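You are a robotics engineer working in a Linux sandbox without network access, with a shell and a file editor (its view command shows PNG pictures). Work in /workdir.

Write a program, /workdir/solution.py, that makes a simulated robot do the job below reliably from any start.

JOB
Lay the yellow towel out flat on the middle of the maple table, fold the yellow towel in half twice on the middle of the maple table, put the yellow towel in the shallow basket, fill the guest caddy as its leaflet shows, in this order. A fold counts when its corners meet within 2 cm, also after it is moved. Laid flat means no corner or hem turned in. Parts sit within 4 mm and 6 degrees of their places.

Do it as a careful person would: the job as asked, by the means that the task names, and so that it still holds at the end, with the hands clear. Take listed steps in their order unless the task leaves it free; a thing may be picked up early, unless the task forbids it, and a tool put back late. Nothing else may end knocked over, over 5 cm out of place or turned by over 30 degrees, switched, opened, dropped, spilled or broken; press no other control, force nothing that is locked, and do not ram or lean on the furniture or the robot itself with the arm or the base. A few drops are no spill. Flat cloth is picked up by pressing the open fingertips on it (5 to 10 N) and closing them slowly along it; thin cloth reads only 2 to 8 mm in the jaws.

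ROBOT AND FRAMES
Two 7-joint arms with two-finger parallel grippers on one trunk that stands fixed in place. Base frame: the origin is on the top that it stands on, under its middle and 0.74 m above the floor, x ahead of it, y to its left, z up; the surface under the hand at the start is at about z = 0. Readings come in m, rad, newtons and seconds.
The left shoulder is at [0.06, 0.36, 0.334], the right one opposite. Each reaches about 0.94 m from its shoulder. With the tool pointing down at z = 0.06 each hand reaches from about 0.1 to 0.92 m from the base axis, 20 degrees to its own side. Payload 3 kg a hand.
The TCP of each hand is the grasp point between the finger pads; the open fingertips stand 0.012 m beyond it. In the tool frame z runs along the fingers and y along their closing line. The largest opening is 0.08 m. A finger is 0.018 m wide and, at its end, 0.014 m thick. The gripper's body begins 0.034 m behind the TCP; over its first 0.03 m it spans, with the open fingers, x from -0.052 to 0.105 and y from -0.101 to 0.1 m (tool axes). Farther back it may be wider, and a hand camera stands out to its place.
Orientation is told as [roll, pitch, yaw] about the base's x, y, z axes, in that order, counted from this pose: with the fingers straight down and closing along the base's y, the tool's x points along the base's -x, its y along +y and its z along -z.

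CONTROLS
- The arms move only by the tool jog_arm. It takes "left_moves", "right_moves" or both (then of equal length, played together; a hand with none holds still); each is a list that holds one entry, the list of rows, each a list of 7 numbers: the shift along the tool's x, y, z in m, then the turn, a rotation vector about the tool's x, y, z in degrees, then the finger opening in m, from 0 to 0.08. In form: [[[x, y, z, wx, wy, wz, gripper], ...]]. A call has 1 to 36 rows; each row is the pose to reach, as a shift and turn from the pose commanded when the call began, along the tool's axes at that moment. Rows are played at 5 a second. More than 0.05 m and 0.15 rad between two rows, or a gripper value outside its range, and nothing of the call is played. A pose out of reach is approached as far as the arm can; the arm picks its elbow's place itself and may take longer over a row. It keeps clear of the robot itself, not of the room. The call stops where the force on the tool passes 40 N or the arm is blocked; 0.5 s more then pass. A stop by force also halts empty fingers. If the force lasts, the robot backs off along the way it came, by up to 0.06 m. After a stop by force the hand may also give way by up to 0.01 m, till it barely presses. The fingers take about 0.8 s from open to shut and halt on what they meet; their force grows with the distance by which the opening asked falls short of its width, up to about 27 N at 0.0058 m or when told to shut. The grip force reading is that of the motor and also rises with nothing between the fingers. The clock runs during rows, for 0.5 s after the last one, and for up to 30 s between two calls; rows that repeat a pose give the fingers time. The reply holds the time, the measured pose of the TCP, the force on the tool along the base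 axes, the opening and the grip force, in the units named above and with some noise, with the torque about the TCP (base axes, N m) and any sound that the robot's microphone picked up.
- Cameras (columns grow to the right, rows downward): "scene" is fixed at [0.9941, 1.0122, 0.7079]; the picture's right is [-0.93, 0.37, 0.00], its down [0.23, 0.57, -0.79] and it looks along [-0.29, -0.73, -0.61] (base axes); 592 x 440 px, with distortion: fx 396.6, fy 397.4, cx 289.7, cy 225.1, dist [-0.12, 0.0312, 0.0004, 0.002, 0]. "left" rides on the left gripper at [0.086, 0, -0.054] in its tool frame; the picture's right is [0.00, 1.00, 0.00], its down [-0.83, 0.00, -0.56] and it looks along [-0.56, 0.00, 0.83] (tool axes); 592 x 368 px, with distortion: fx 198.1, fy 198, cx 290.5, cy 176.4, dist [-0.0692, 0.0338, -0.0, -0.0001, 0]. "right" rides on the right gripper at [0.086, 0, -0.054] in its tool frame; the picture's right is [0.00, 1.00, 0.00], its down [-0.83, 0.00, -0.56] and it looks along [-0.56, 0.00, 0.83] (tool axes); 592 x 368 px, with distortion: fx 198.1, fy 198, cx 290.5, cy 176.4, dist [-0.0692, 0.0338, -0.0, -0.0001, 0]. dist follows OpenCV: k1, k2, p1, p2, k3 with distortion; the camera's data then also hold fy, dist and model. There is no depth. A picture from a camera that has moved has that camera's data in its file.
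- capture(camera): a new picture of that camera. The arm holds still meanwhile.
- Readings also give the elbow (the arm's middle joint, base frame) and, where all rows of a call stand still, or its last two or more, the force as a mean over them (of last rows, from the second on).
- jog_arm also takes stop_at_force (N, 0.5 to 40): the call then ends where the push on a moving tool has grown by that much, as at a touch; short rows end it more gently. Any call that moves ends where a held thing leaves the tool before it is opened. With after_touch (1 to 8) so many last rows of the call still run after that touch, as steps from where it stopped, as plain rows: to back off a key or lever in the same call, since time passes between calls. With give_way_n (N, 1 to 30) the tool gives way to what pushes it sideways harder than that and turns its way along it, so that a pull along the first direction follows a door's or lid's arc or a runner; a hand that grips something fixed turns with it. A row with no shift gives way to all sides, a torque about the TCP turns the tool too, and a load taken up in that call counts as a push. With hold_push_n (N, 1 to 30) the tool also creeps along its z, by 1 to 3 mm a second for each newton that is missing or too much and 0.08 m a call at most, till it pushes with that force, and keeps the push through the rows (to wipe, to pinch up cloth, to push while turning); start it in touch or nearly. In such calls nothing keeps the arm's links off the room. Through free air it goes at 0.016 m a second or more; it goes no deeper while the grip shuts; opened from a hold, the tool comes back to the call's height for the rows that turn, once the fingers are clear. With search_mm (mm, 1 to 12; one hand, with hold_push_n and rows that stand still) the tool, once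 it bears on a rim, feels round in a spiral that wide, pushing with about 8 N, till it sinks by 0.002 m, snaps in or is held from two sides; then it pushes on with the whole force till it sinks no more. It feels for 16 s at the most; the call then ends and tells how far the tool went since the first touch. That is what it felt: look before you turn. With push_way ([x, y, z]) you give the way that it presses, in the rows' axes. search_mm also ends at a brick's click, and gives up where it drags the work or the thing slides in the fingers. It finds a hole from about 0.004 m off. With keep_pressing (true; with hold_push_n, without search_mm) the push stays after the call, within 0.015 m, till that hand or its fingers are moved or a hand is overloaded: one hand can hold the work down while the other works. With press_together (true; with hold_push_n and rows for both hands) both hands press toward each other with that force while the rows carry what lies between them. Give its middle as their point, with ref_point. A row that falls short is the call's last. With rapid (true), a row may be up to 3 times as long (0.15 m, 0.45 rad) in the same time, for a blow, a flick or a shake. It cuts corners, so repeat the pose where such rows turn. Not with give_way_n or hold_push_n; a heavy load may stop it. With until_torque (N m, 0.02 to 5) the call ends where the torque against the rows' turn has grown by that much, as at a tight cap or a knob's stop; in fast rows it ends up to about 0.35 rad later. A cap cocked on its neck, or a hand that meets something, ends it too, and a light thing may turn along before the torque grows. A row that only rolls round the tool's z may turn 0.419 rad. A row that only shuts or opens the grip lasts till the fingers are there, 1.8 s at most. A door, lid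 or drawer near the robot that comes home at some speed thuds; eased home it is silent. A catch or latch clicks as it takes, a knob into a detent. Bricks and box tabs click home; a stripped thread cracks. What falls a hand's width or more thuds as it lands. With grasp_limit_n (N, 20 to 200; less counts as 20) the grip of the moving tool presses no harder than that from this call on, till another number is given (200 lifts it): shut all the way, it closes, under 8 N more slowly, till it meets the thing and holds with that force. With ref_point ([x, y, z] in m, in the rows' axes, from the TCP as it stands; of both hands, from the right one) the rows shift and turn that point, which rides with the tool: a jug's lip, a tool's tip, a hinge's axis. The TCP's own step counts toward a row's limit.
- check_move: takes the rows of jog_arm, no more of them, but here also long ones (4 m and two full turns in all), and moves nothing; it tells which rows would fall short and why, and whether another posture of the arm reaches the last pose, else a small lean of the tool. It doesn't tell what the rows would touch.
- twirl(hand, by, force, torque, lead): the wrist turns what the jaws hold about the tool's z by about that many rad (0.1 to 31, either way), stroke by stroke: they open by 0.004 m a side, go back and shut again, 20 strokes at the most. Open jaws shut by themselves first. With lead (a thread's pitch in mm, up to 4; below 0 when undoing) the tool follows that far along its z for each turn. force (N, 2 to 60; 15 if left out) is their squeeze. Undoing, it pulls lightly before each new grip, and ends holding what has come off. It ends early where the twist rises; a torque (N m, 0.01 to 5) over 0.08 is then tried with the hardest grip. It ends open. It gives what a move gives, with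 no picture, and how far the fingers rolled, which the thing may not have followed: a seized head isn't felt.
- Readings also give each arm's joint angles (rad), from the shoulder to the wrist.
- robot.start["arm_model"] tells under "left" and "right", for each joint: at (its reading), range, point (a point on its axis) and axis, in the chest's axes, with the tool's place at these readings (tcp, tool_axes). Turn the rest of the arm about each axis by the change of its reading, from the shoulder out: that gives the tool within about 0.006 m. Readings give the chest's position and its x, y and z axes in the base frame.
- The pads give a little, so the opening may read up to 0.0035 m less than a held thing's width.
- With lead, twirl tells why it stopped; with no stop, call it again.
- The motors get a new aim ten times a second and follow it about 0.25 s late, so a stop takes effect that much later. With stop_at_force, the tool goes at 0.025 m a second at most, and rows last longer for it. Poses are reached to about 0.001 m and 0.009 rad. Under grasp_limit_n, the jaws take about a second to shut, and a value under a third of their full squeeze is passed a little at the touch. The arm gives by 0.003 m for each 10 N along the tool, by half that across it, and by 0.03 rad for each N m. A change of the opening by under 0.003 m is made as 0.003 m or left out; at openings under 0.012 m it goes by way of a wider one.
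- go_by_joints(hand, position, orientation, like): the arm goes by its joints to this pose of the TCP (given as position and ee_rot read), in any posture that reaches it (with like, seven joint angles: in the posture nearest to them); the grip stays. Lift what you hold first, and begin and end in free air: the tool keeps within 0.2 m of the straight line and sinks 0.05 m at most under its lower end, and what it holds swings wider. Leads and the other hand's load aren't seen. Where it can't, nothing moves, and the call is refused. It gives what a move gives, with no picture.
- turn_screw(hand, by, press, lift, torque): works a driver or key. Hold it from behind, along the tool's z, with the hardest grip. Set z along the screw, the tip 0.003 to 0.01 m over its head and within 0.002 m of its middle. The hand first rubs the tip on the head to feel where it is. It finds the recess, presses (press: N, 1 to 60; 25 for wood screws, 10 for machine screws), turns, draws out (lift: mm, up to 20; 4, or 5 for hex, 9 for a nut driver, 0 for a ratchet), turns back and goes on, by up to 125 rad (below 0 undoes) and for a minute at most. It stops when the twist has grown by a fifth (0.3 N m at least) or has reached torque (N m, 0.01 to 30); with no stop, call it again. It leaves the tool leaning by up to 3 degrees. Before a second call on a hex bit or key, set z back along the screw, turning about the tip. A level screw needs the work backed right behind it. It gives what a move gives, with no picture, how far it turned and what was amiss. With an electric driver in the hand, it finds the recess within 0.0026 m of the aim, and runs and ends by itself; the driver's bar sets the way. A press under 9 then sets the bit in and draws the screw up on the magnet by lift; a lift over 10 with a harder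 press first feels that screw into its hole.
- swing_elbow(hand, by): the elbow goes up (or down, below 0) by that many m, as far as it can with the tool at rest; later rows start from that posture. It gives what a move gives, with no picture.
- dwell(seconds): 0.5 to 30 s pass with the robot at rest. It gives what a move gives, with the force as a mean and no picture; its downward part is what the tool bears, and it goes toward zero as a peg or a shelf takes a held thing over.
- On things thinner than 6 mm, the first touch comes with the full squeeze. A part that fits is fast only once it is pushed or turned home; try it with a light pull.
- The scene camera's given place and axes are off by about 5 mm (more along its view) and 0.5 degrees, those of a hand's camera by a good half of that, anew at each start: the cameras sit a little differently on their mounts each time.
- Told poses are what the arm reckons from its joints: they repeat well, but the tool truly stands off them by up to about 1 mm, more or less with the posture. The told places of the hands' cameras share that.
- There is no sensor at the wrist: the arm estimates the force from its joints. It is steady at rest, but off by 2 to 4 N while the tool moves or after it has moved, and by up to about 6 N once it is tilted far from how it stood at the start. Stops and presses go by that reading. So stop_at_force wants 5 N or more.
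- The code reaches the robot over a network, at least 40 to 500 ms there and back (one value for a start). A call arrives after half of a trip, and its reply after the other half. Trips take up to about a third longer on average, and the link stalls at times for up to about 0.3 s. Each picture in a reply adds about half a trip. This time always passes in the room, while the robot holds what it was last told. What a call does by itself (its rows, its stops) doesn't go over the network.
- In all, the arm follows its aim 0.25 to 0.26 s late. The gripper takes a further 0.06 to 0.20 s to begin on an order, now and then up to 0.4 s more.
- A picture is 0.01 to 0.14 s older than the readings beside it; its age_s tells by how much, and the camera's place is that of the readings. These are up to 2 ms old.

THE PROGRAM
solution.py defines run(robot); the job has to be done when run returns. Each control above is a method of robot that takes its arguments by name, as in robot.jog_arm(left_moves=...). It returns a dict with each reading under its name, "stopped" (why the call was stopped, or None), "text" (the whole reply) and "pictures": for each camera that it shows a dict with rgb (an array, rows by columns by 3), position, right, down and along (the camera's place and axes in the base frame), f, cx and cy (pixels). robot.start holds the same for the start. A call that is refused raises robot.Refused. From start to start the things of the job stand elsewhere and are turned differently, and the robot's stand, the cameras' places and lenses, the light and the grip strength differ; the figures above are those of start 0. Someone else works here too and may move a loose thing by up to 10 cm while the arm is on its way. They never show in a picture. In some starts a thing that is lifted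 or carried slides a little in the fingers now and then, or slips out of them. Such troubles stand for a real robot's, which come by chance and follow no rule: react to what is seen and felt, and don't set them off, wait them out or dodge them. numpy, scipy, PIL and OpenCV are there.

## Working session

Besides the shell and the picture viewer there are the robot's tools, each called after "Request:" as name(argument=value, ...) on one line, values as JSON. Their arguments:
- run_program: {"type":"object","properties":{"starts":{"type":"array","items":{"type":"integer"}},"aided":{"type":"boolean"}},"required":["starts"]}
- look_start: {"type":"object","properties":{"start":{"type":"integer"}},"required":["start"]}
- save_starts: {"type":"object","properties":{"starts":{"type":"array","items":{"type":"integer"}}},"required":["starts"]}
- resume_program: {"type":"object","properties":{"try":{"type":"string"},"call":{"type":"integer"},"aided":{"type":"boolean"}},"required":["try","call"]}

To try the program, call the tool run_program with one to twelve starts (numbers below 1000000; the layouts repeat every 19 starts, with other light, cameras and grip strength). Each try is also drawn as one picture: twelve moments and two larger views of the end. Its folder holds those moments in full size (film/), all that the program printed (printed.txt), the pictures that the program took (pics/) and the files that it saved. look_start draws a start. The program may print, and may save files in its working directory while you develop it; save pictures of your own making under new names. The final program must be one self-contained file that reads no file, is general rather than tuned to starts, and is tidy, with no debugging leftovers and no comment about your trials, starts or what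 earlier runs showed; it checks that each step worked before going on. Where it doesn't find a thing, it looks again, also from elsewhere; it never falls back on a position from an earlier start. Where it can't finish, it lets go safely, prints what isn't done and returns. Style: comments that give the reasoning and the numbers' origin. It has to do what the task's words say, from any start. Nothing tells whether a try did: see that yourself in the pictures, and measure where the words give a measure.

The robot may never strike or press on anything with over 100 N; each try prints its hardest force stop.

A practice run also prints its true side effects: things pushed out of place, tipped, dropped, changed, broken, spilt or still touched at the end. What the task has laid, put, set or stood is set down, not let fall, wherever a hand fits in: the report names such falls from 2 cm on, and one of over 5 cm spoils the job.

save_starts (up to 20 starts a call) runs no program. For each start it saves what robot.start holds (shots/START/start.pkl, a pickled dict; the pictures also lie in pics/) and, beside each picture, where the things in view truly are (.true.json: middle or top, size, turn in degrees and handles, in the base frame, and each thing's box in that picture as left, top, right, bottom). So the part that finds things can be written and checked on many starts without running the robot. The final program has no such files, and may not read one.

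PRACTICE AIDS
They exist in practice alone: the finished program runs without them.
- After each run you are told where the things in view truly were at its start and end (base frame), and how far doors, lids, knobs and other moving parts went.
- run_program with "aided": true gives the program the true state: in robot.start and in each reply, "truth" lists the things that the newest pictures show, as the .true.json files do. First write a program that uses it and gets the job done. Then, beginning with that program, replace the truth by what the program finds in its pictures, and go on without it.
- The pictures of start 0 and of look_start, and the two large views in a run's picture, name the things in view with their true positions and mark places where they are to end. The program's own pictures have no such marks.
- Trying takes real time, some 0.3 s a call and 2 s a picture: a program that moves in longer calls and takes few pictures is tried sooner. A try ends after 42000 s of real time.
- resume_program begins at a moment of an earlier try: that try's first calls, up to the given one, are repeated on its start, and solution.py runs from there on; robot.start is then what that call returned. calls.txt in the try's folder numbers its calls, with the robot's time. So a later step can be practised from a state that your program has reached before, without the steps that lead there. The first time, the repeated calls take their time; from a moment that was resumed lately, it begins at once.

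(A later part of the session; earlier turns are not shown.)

```bash
cd /workdir; for d in runs/070_*; do echo "== ${d#runs/} $(grep -o ' t=[0-9]*/[0-9]*' $d/log.txt | tail -1)"; grep "^S \|^V \|^M " $d/log.txt | cut -c1-150; done; python3 dev/t24.py 070 | head -40
```

```text
== 070_start700  t=503/1467
V 0 {'inset': 0.047, 'along': 0.0, 'finish': -0.005}
S start out -14  -3   3   1 | along   5   0   0   6 | z   3   6  11  22 | gap 18 | in  97  90 tcp 149.6 w 46.2 open 0.26 t=310
S pinch out -12  -2   2  -4 | along   7  -1   1   4 | z   3   7  13  24 | gap 15 | in  93  73 tcp 25.4 w 18.9 open 0.20 t=319
S hang  out -13  -4   4  11 | along  -5  -2   2   4 | z  63  68  78  95 | gap 26 | in  93  24 tcp 160.2 w 17.8 open 0.13 t=322
S down  out  -7   1  -1 -10 | along   3  -2   2   2 | z  11  17  22  33 | gap 11 | in  96  77 tcp 38.7 w 17.4 open 0.20 t=329
S open  out  -7   1  -1  -9 | along   3  -2   2   1 | z  11  17  22  32 | gap 11 | in  99 107 tcp 117.0 w 79.5 open 0.26 t=334
M [-0.7,-2.6] 13.78 [-14.8,-2.8] 2.621
S pat   out  -7   1  -1  -9 | along   4  -2   2   2 | z  11  16  22  32 | gap 11 | in  93  96 tcp 116.0 w 79.5 open 0.26 t=348
M [-0.493,1.146] 13.47 [-13.6,-2.7] 2.254
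V 1 {'inset': 0.047, 'along': 0.0, 'finish': 0.005}
S start out  -7   1  -1 -10 | along   4  -2   2   2 | z  11  16  22  32 | gap 11 | in  94  96 tcp 150.0 w 79.5 open 0.26 t=364
S pinch out  -6   1  -1 -13 | along   4  -2   2   3 | z  11  17  22  35 | gap 15 | in  88  72 tcp 33.6 w 19.2 open 0.19 t=373
S hang  out -17  -3   3   5 | along   1  -4   4   5 | z  70  75  88 110 | gap 23 | in  88  31 tcp 160.8 w 18.9 open 0.13 t=375
S down  out   0   2  -2 -16 | along   4  -4   4   4 | z  11  18  23  34 | gap 19 | in  88  74 tcp 36.6 w 18.9 open 0.18 t=381
S open  out   0   2  -2 -17 | along   4  -4   4   4 | z  11  18  23  32 | gap 21 | in  91 100 tcp 117.6 w 79.5 open 0.22 t=386
M [-1.6,-30.1] 18.7 [-7.3,0.9] -0.03864
S pat   out   0   2  -2 -17 | along   4  -4   4   2 | z  11  18  23  33 | gap 20 | in  97  69 tcp 116.0 w 79.5 open 0.26 t=399
M [-0.3,-4.4] 15.69 [2.5,-0.3] 0.4008
V 2 {'inset': 0.055, 'along': 0.025, 'finish': -0.005}
S start out   0   2  -2 -17 | along   4  -4   4   2 | z  11  18  23  33 | gap 20 | in  71  82 tcp 149.7 w 79.5 open 0.26 t=412
S pinch out   0   1  -1 -15 | along   5  -3   3   0 | z  11  18  23  34 | gap 16 | in  65  68 tcp 34.2 w 18.1 open 0.21 t=421
S hang  out -12  -6   6  11 | along   7  -3   3   1 | z  79  84 103 128 | gap 23 | in  71  30 tcp 161.1 w 17.8 open 0.14 t=423
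S down  out  -2   5  -5 -12 | along  13  -5   5  -2 | z  11  17  23  33 | gap 19 | in  68  66 tcp 38.1 w 17.8 open 0.20 t=429
S open  out  -5   5  -5 -15 | along  13  -4   4  -2 | z  11  17  23  33 | gap 21 | in  74  88 tcp 120.1 w 79.5 open 0.26 t=434
M [-6.8,0.3] 13.9 [-4.2,-3.0] 9.037
S pat   out  -3   4  -4 -16 | along  13  -4   4   0 | z  11  17  23  33 | gap 20 | in  86  98 tcp 116.7 w 79.5 open 0.26 t=447
M [-6.9,1.1] 14.21 [-3.5,-3.3] 8.808
V 3 {'inset': 0.055, 'along': 0.025, 'finish': 0.005}
S start out  -3   4  -4 -16 | along  13  -4   4   0 | z  11  17  23  33 | gap 20 | in  62  89 tcp 149.9 w 79.5 open 0.26 t=460
S pinch out   0   4  -4 -13 | along  16  -3   3  -5 | z  12  17  24  32 | gap 25 | in  56  67 tcp 35.4 w 20.4 open 0.21 t=469
S hang  out -14  -4   4  11 | along  18  -3   3   0 | z  71  75  94 119 | gap 31 | in  56  29 tcp 160.7 w 18.9 open 0.14 t=471
S down  out   2   5  -5 -15 | along  23  -3   3  -1 | z  13  16  23  32 | gap 29 | in  49  70 tcp 39.5 w 18.9 open 0.20 t=477
S open  out  -2   5  -5 -18 | along  22  -2   2   0 | z  13  16  24  33 | gap 27 | in  58  95 tcp 119.2 w 79.5 open 0.26 t=482
M [-10.8,-1.9] 16.56 [5.5,-2.3] 4.567
S pat   out  -1   6  -6 -18 | along  22  -2   2   1 | z  13  16  24  34 | gap 27 | in  78  96 tcp 116.2 w 79.5 open 0.26 t=494
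M [-8.8,2.4] 16.57 [7.3,-2.0] 4.037
V 4 {'inset': 0.055, 'along': 0.0, 'finish': -0.005}
S start out  -1   6  -6 -18 | along  22  -2   2   1 | z  13  16  24  34 | gap 27 | in  79  89 tcp 150.0 w 79.5 open 0.26 t=507
S pinch out   1   5  -5 -17 | along  24  -4   4   0 | z  12  16  23  32 | gap 31 | in  72  72 tcp 34.5 w 21.5 open 0.20 t=516
S hang  out -10  -6   6  15 | along  17   1  -1  -9 | z  78  81 105 135 | gap 36 | in  80  38 tcp 161.6 w 20.0 open 0.14 t=518
== 070_start701  t=480/1360
V 0 {'inset': 0.055, 'along': 0.0, 'finish': -0.005}
S start out -14  -3   3   0 | along   4   1  -1   8 | z   3   5  10  18 | gap 18 | in  95  82 tcp 149.6 w 45.8 open 0.27 t=430
S pinch out -13  -3   3  -1 | along   7   1  -1   8 | z   3   6  10  19 | gap 18 | in  87  66 tcp 26.8 w 18.5 open 0.19 t=440
S hang  out -10  -2   2   9 | along  -4  -2   2  12 | z  87  89  94 115 | gap 25 | in  88  37 tcp 159.4 w 17.9 open 0.15 t=443
S down  out -31  -2   2  -9 | along  11   1  -1  19 | z  11  11  17  24 | gap 35 | in  77  78 tcp 38.3 w 17.4 open 0.19 t=450
S open  out -34  -2   2 -15 | along   6   1  -1  18 | z  11  11  16  22 | gap 36 | in  89  99 tcp 118.0 w 80.1 open 0.24 t=456
M [4.9,-19.4] 13.21 [-11.4,-1.1] 5.804
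S pat   out -38  -1   1 -12 | along   8   1  -1  16 | z  11  11  16  21 | gap 40 | in  84  91 tcp 115.6 w 80.1 open 0.26 t=471
M [4.0,-7.3] 14.11 [-11.1,-0.8] 3.052
== 070_start702  t=502/1469
== 070_start703  t=500/1574
== 070_start704  t=507/1284
== 070_start705  t=471/1280
V 0 {'inset': 0.047, 'along': 0.0, 'finish': -0.005}
S start out -20  -1   1  -6 | along   3   1  -1   7 | z   3   3   9  18 | gap 22 | in  98  96 tcp 149.4 w 45.6 open 0.28 t=509
S pinch out -20  -2   2  -6 | along   4   0   0   2 | z   3   3   8  19 | gap 22 | in  92  80 tcp 26.4 w 14.8 open 0.21 t=519
S hang  out -33  -7   7  13 | along   7  -2   2   8 | z  61  47  62  83 | gap 46 | in  78  35 tcp 158.9 w 14.0 open 0.15 t=522
== 070_start706  t=520/1447
V 0 {'inset': 0.047, 'along': 0.025, 'finish': 0.005}
S start out -25  -2   2  -4 | along  13   2  -2   5 | z   4   3   9  19 | gap 31 | in  71  98 tcp 150.2 w 46.5 open 0.28 t=489
S pinch out -20   1  -1  -6 | along  17   4  -4   3 | z   4   3  10  22 | gap 28 | in  66  80 tcp 26.3 w 17.0 open 0.22 t=500
S hang  out -12  -7   7  16 | along   4   1  -1   4 | z  61  61  78 101 | gap 28 | in  71  23 tcp 159.6 w 15.5 open 0.15 t=503
S down  out   2   7  -7  -9 | along   2  -2   2   0 | z  11  19  23  32 | gap 16 | in  72  77 tcp 38.7 w 14.9 open 0.20 t=511
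S open  out   2   7  -7 -11 | along   2  -1   1   1 | z  11  17  23  29 | gap 18 | in  79 102 tcp 116.8 w 79.7 open 0.24 t=517
== 070_start707  t=496/1386
== 070_start708  t=502/1330
V 0 {'inset': 0.047, 'along': 0.0, 'finish': 0.005}
S start out -15  -3   3  -5 | along   7   2  -2   8 | z   3   5  10  18 | gap 20 | in  97  98 tcp 150.2 w 45.6 open 0.27 t=348
S pinch out -14  -3   3  -6 | along   8   3  -3   3 | z   3   5  10  20 | gap 20 | in  90  83 tcp 24.7 w 17.8 open 0.20 t=357
S hang  out -12  -5   5  14 | along  -2  -1   1   6 | z  52  58  67  89 | gap 27 | in  80  40 tcp 159.8 w 17.4 open 0.14 t=359
S down  out  -4  -1   1 -12 | along   5   2  -2   6 | z  11  16  21  33 | gap 15 | in  87  90 tcp 36.5 w 16.4 open 0.20 t=367
S open  out  -4  -1   1 -12 | along   5   2  -2   6 | z  11  16  21  30 | gap 16 | in  95 115 tcp 116.8 w 79.6 open 0.25 t=372
M [-4.2,-12.2] 10.16 [-12.5,-2.4] 0.3315
S pat   out  -5  -1   1 -13 | along   4   2  -2   5 | z  11  16  21  28 | gap 16 | in  95  91 tcp 116.5 w 79.6 open 0.27 t=389
M [-2.0,-2.8] 12.41 [-10.3,-3.2] -0.3709
V 1 {'inset': 0.055, 'along': 0.025, 'finish': 0.005}
S start out  -5  -1   1 -13 | along   4   2  -2   5 | z  11  16  21  28 | gap 16 | in  70  86 tcp 150.0 w 79.6 open 0.27 t=405
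S pinch out  -4  -1   1  -9 | along   5   2  -2   4 | z  11  16  21  28 | gap 12 | in  64  63 tcp 33.0 w 16.0 open 0.21 t=414
S hang  out  -8  -3   3  12 | along   1   2  -2   1 | z  86  97 103 129 | gap 20 | in  72  25 tcp 161.0 w 15.6 open 0.16 t=417
S down  out -10  -1   1 -12 | along   8   4  -4   4 | z  11  14  22  28 | gap 16 | in  67  60 tcp 41.4 w 15.6 open 0.19 t=423
S open  out  -9  -2   2 -15 | along   7   3  -3   4 | z  11  13  22  28 | gap 18 | in  74  88 tcp 120.6 w 79.8 open 0.24 t=428
M [1.9,-20.4] 13.77 [1.507,-1.913] 4.646
S pat   out  -9  -2   2 -14 | along   7   3  -3   5 | z  11  13  22  27 | gap 18 | in  95  79 tcp 115.9 w 79.8 open 0.24 t=443
M [1.9,-18.1] 12.6 [1.0,-2.9] 4.151
V 2 {'inset': 0.047, 'along': 0.0, 'finish': -0.005}
S start out  -9  -2   2 -14 | along   7   3  -3   5 | z  11  13  22  27 | gap 18 | in  95  76 tcp 149.6 w 79.8 open 0.24 t=456
S pinch out  -6  -1   1 -12 | along  11   5  -5   7 | z  12  15  22  29 | gap 17 | in  83  72 tcp 36.3 w 19.0 open 0.19 t=465
S hang  out -10  -5   5  13 | along  -7   4  -4   0 | z  64  83  94 120 | gap 24 | in  88  33 tcp 160.1 w 18.2 open 0.14 t=467
S down  out   6  -2   2  -9 | along   0   6  -6   5 | z  13  16  23  30 | gap 16 | in  82  73 tcp 40.4 w 18.2 open 0.18 t=473
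S open  out   8  -2   2 -15 | along  -1   4  -4   5 | z  12  16  23  28 | gap 23 | in  93  95 tcp 119.7 w 80.0 open 0.22 t=479
M [1.8,-28.7] 10.54 [-11.4,1.7] 0.7196
S pat   out   8  -2   2 -15 | along  -1   4  -4   5 | z  12  16  23  28 | gap 24 | in  95  78 tcp 121.8 w 80.0 open 0.24 t=494
M [2.9,-18.3] 10.75 [-14.1,0.8] 0.4904
V 3 {'inset': 0.047, 'along': 0.0, 'finish': 0.005}
S start out   8  -2   2 -15 | along  -1   4  -4   5 | z  12  16  23  28 | gap 24 | in  96  77 tcp 149.7 w 80.0 open 0.24 t=507
S pinch out  10  -1   1 -13 | along  -2   5  -5   8 | z  13  17  22  28 | gap 25 | in  85  61 tcp 33.6 w 22.8 open 0.17 t=516
S hang  out  -9  -4   4   2 | along   2   3  -3   7 | z  71  93 101 125 | gap 15 | in  81  28 tcp 160.6 w 21.6 open 0.13 t=518
== 070_start709  t=511/1422
V 0 {'inset': 0.047, 'along': 0.0, 'finish': 0.005}
S start out -10  -1   1   2 | along   2  -1   1   4 | z   3   7  12  24 | gap 12 | in 100  89 tcp 149.9 w 46.0 open 0.27 t=350
S pinch out  -8  -1   1  -3 | along   3  -1   1   4 | z   3   7  12  29 | gap 9 | in  95  75 tcp 25.4 w 21.5 open 0.19 t=361
S hang  out  -7  -2   2  11 | along  -1  -2   2   8 | z  57  63  72  87 | gap 20 | in  87  25 tcp 158.5 w 18.3 open 0.13 t=364
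S down  out   1   2  -2  -2 | along  -3  -3   3  -3 | z  11  17  21  39 | gap 7 | in  99  77 tcp 38.5 w 17.9 open 0.19 t=372
S open  out   0   2  -2  -3 | along  -2  -3   3  -2 | z  11  17  20  34 | gap 7 | in 103 102 tcp 119.5 w 79.6 open 0.25 t=378
M [-1.4,-4.5] 14.98 [-6.8,-4.1] 4.567
S pat   out   0   2  -2  -3 | along  -3  -3   3  -2 | z  11  17  20  34 | gap 7 | in  95  91 tcp 116.0 w 79.6 open 0.25 t=396
M [0.2,-2.3] 16.3 [-5.9,-4.5] 4.057
V 1 {'inset': 0.047, 'along': 0.025, 'finish': -0.005}
S start out   0   2  -2  -3 | along  -3  -3   3  -2 | z  11  17  20  34 | gap 7 | in  71  92 tcp 149.8 w 79.6 open 0.25 t=413
S pinch out   0   2  -2  -1 | along  -2  -3   3  -4 | z  11  17  20  35 | gap 7 | in  69  65 tcp 33.9 w 19.9 open 0.19 t=423
S hang  out -10  -5   5  15 | along  -1  -4   4   0 | z  85  88 103 116 | gap 26 | in  74  28 tcp 160.9 w 19.1 open 0.14 t=426
S down  out  -6   1  -1   1 | along   3  -4   4  -2 | z  11  13  20  34 | gap 10 | in  69  65 tcp 37.3 w 19.1 open 0.18 t=434
S open  out  -6   2  -2  -3 | along   3  -4   4  -1 | z  11  13  20  33 | gap 10 | in  78  89 tcp 118.5 w 80.0 open 0.23 t=440
M [0.5,-22.8] 16.14 [-13.9,-3.4] 5.381
S pat   out  -6   2  -2  -3 | along   2  -4   4  -1 | z  11  13  20  33 | gap 10 | in  96  76 tcp 116.6 w 80.0 open 0.26 t=460
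M [0.1,-4.9] 12.21 [-11.6,-1.9] 8.395
V 2 {'inset': 0.047, 'along': 0.025, 'finish': -0.005}
S start out  -5   2  -2  -3 | along   3  -4   4  -1 | z  11  13  20  33 | gap 10 | in  69  90 tcp 149.9 w 80.0 open 0.26 t=476
S pinch out  -5   1  -1  -2 | along   4  -3   3  -5 | z  11  14  20  34 | gap 10 | in  63  70 tcp 33.5 w 19.9 open 0.18 t=486
S hang  out -18  -6   6  24 | along   2  -4   4 -10 | z  82  85  97 113 | gap 43 | in  71  26 tcp 161.3 w 19.5 open 0.14 t=489
S down  out  -8   0   0   3 | along   5  -2   2 -14 | z  11  13  18  35 | gap 22 | in  64  69 tcp 36.7 w 19.5 open 0.17 t=496
S open  out  -7   1  -1   2 | along   3  -2   2 -10 | z  11  13  19  34 | gap 16 | in  73  92 tcp 118.0 w 80.0 open 0.23 t=502
M [-4.3,-16.6] 11.8 [-17.0,-2.3] 7.359
S pat   out  -6   0   0   2 | along   4  -2   2 -10 | z  11  13  19  32 | gap 16 | in  95  82 tcp 115.8 w 80.0 open 0.26 t=520
== 070_start710  t=518/1400
== 070_start718  t=520/1649
V 0 {'inset': 0.047, 'along': 0.025, 'finish': -0.005}
S start out -15  -3   3  -5 | along   3   1  -1   6 | z   3   7  12  21 | gap 18 | in  75  98 tcp 149.7 w 45.6 open 0.27 t=302
S pinch out -16  -3   3  -7 | along   6   2  -2   1 | z   3   8  12  29 | gap 20 | in  67  83 tcp 25.1 w 18.2 open 0.21 t=312
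S hang  out -19  -3   3  17 | along   4  -3   3   6 | z  63  64  74  99 | gap 36 | in  68  34 tcp 157.8 w 17.8 open 0.13 t=314
S down  out -12  -1   1 -12 | along  12   4  -4   0 | z  11  15  21  36 | gap 21 | in  62  91 tcp 37.1 w 16.8 open 0.19 t=322
S open  out -13  -2   2 -12 | along  10   3  -3   0 | z  11  15  21  32 | gap 19 | in  71 118 tcp 118.2 w 80.0 open 0.24 t=326
M [-8.5,-19.1] 15.37 [-26.6,5.6] 1.603
S pat   out -13  -2   2 -13 | along   9   4  -4   1 | z  11  15  21  31 | gap 20 | in  97  83 tcp 116.1 w 80.0 open 0.25 t=339
M [-6.8,-3.6] 21.89 [-20.8,5.8] 0.6488
V 1 {'inset': 0.047, 'along': 0.0, 'finish': 0.005}
S start out -13  -2   2 -13 | along  10   4  -4   1 | z  11  15  21  31 | gap 20 | in  95  96 tcp 150.3 w 80.0 open 0.25 t=352
S pinch out -11   0   0 -16 | along  14   4  -4   4 | z  11  16  21  35 | gap 21 | in  83  80 tcp 35.4 w 17.3 open 0.19 t=359
S hang  out -19  -1   1  -5 | along   3   1  -1   8 | z  62  70  79 113 | gap 21 | in  78  46 tcp 160.5 w 16.6 open 0.14 t=361
S down  out  -2   2  -2 -25 | along   2   1  -1  11 | z  11  19  26  30 | gap 29 | in  77  83 tcp 38.7 w 16.6 open 0.18 t=366
S open  out  -2   2  -2 -25 | along   3   0   0   8 | z  11  16  23  30 | gap 28 | in  87 111 tcp 118.4 w 79.5 open 0.23 t=371
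M [-5.8,-25.7] 19.48 [-6.0,-2.8] 0.5369
S pat   out  -2   2  -2 -26 | along   2   1  -1   5 | z  11  16  23  30 | gap 28 | in  94  83 tcp 116.2 w 79.5 open 0.26 t=383
M [-5.5,-6.5] 12.55 [0.931,-1.565] -1.686
V 2 {'inset': 0.047, 'along': 0.0, 'finish': -0.005}
S start out  -2   2  -2 -26 | along   2   1  -1   6 | z  11  16  23  30 | gap 28 | in  89 101 tcp 150.2 w 79.5 open 0.26 t=394
S pinch out  -3   2  -2 -22 | along   4   1  -1  10 | z  11  16  24  30 | gap 25 | in  83  77 tcp 33.1 w 15.8 open 0.20 t=404
S hang  out -17  -2   2  -3 | along   2   1  -1   7 | z  79  88  96 123 | gap 20 | in  82  48 tcp 161.2 w 15.0 open 0.15 t=406
S down  out -16   0   0 -17 | along  16   4  -4   5 | z  11  16  22  31 | gap 25 | in  83  77 tcp 39.6 w 15.0 open 0.19 t=412
S open  out -17  -1   1 -18 | along  13   2  -2   4 | z  11  16  22  29 | gap 23 | in  91 104 tcp 121.2 w 80.0 open 0.22 t=417
M [-3.2,-33.9] 14.48 [-14.2,0.2] 4.844
S pat   out -17  -1   1 -19 | along  11   2  -2   1 | z  11  16  22  30 | gap 22 | in 100  69 tcp 120.0 w 80.0 open 0.23 t=429
M [-3.6,-23.3] 10.11 [-16.6,0.6] 3.322
V 3 {'inset': 0.055, 'along': 0.025, 'finish': 0.005}
S start out -17  -1   1 -19 | along  12   2  -2   2 | z  11  16  22  30 | gap 22 | in  72  65 tcp 149.7 w 80.0 open 0.23 t=440
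S pinch out -10   1  -1 -22 | along  15   2  -2  11 | z  11  17  23  32 | gap 25 | in  62  61 tcp 36.1 w 19.2 open 0.18 t=450
S hang  out -20  -3   3   4 | along   1   1  -1   7 | z  81  95 104 145 | gap 24 | in  68  26 tcp 160.5 w 18.6 open 0.14 t=452
S down  out  -5   0   0 -24 | along   6   2  -2  11 | z  11  16  22  32 | gap 28 | in  63  60 tcp 40.4 w 18.6 open 0.17 t=457
S open  out  -2  -1   1 -25 | along   3   2  -2   7 | z  11  16  22  28 | gap 27 | in  74  84 tcp 118.9 w 79.8 open 0.21 t=462
M [-2.3,-34.7] 15.73 [2.2,5.3] -4.416
S pat   out  -3  -1   1 -27 | along   3   2  -2   6 | z  11  16  22  29 | gap 29 | in  98  74 tcp 115.5 w 79.8 open 0.23 t=474
M [-1.0,-24.8] 15.16 [-0.3,7.7] -4.445
V 4 {'inset': 0.047, 'along': 0.025, 'finish': -0.005}
S start out  -3  -1   1 -27 | along   3   2  -2   6 | z  11  16  22  29 | gap 29 | in  69  74 tcp 149.5 w 79.8 open 0.23 t=485
S pinch out   0  -1   1 -24 | along   4   4  -4   6 | z  11  17  24  33 | gap 27 | in  62  62 tcp 34.4 w 21.3 open 0.17 t=493
S hang  out -14  -4   4   2 | along  -7   3  -3  -2 | z  80 103 111 155 | gap 19 | in  69  36 tcp 160.7 w 20.5 open 0.13 t=495
S down  out   6  -3   3 -23 | along  -3   5  -5   6 | z  11  17  27  36 | gap 30 | in  65  59 tcp 39.9 w 20.3 open 0.18 t=500
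S open  out   7  -3   3 -31 | along  -4   4  -4   3 | z  11  17  22  29 | gap 38 | in  78  81 tcp 119.8 w 80.0 open 0.22 t=505
M [-6.2,-32.8] 25.34 [-13.3,3.8] -4.444
S pat   out   8  -1   1 -34 | along  -5   3  -3   8 | z  11  18  23  29 | gap 44 | in  98  68 tcp 115.6 w 80.0 open 0.24 t=517
700 2 [8,-2] [2,-1] [0 3] f6
700   4   out -14  -3   3   1  along   5   0   0   6  gap 18 [1 0] f7
701 2 [4,-2] [4,-1] [-3  5] f8
701   4   out -14  -3   3   0  along   4   1  -1   8  gap 18 [1 2] f8
704 2 [9,0] [2,-1] [2 8] f15
705 2 [1,3] [5,2] [2 4] f6
705   4   out -20  -1   1  -6  along   3   1  -1   7  gap 22 [2 6] f9
706 2 [3,1] [3,-1] [0 5] f5
706   4   out -25  -2   2  -4  along  13   2  -2   5  gap 31 [1 3] f8
707 2 [7,0] [5,1] [1 2] f16
708 2 [7,-1] [3,1] [0 4] f6
708   4   out -15  -3   3  -5  along   7   2  -2   8  gap 20 [0 4] f8
709 2 [6,-3] [3,-2] [-1  3] f6
709   4   out -10  -1   1   2  along   2  -1   1   4  gap 12 [-1  1] f9
710 2 [3,0] [8,2] [-1  5] f19
718 2 [2,2] [3,3] [-1  4] f11
718   4   out -15  -3   3  -5  along   3   1  -1   6  gap 18 [1 6] f9
table 7 mean out -16  -2   2  -2 along   5   1  -1   6 sd out   5   1   1   3 along   4   1   1   1/workdir/dev/t24.py:24: RuntimeWarning: Mean of empty slice.
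  for n,X in(('table',T),('basket',B)): print(n,len(X),'mean out',I(X.mean(0)[:,0]),'along',I(X.mean(0)[:,1]),'sd out',I(X.std(0)[:,0]),'along',I(X.std(0)[:,1]))
numpy/_core/_methods.py:144: RuntimeWarning: invalid value encountered in scalar divide
  ret = ret.dtype.type(ret / rcount)
Traceback (most recent call last):
  File "/workdir/dev/t24.py", line 24, in <module>
    for n,X in(('table',T),('basket',B)): print(n,len(X),'mean out',I(X.mean(0)[:,0]),'along',I(X.mean(0)[:,1]),'sd out',I(X.std(0)[:,0]),'along',I(X.std(0)[:,1]))
                                                                      ~~~~~~~~~^^^^^
IndexError: invalid index to scalar variable.
```

```bash
cd /workdir; ls; wc -l src/*; cat build.py; cat dev/m_c.py
```

```text
build.py
dev
pics
runs
shots
solution.py
src
start0
v
  289 src/1_core.py
  406 src/2_vision.py
   57 src/3_common.py
  157 src/4_room.py
  438 src/5_towel.py
  210 src/6_caddy.py
   37 src/7_job.py
 1594 total
"""python3 build.py final | python3 build.py dev/m_xxx.py (development main)"""
import sys,glob,re
parts=[open(f).read() for f in sorted(glob.glob('/workdir/src/*.py'))]
s='\n'.join(parts)
if sys.argv[1]=='final':
    s=''.join(l for l in s.splitlines(True) if not l.rstrip().endswith('#DBG'))
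else:
    s+=open('/workdir/dev/dbg.py').read()
    if sys.argv[1]!='debug': s+='\n\n'+open('/workdir/'+sys.argv[1]).read()
compile(s,'solution.py','exec')
open('/workdir/solution.py','w').write(s)
import symtable,builtins,ast
top=symtable.symtable(s,'s','exec'); known={x.get_name() for x in top.get_symbols() if x.is_assigned() or x.is_imported() or x.is_namespace()}|set(dir(builtins))
used=set()
def walk(t):
    for x in t.get_symbols():
        if x.is_referenced() and (x.is_global() or t is top):
            used.add(x.get_name())
            if x.get_name() not in known: print('UNDEFINED',x.get_name(),'in',t.get_name())
    for c in t.get_children(): walk(c)
walk(top)
tree=ast.parse(s); attrs={n.attr for n in ast.walk(tree) if isinstance(n,ast.Attribute)}
defs={n.name for c in ast.walk(tree) if isinstance(c,ast.ClassDef) for n in c.body if isinstance(n,ast.FunctionDef)}
stored={n.attr for n in ast.walk(tree) if isinstance(n,ast.Attribute) and isinstance(n.ctx,ast.Store)}
for n in ast.walk(tree):
    if isinstance(n,ast.Attribute) and isinstance(n.value,ast.Name) and n.value.id in('self','robot') and n.attr not in defs|stored|{'middle','angle','half','start'}: print('UNKNOWN attr',n.attr,n.lineno)
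if sys.argv[1]=='final': print('unused',known-used-set(dir(builtins))-{'run'},{d for d in defs-attrs if not d.startswith('__')})
print(len(s.splitlines()),'lines')
_whole=run
def pat(T,box,lead):
    robot=T.robot; spot=box.middle+(box.half[1]-.045)*way(lead); axes=pointing(lead-360)
    robot.travel({LEFT:Pose(at(spot,.1),axes,WIDE)}); robot.go(LEFT,Pose(at(spot,.06)))
    robot.go(LEFT,Pose(at(spot,.036)),step=.005,stop_at_force=8); T.lift([LEFT],.08); stack(T,'pat  ',lead)
def run(link):
    if 'truth' not in link.start: return _whole(link)
    robot=Robot(link); rng=np.random.default_rng()
    try:
        room=persist(lambda:Room(robot),lambda:retreat(robot)); persist(room.clear,lambda:retreat(robot)); T=Towel(robot,room)
        def folds():
            T.spread(); T.box=Box(T.middle,90,TOWEL_HALF-[.004,0])
            for layers in (1,2): persist(lambda:T.fold(layers),T.set_down)
            T.box=T.inspect(4)
        persist(folds,T.set_down,3)
        room.return_basket(T.box.outline()); box=T.box; basket=room.find_basket_again(); lead=nearest(box.angle+90,180,180); floor=0.; half=box.half
        for k in range(5):
            v=dict(inset=float(rng.choice([.047,.055])),along=float(rng.choice([0,.025])),finish=float(rng.choice([-.005,.005]))); note('V',k,v)
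            T.carry(box,lead,basket,floor,**v); floor=BASKET_FLOOR
            def look():
                box,flaw=T.measure(basket.middle,floor+4*LAYER-.003,25); note('M',(box.half-half)*2000,flaw*1000,(box.middle-basket.middle)@spin(T.box.angle-90)*1000,nearest(box.angle-T.box.angle,0,180)); return box
            box=look(); lead=nearest(box.angle+90,270,180)
            pat(T,box,lead); box=look(); lead=nearest(box.angle+90,270,180)
            if T.gap>32: break
    except _TimeUp: say('TIME UP')
    except MISHAPS as e: say('FAILED',repr(e))
```

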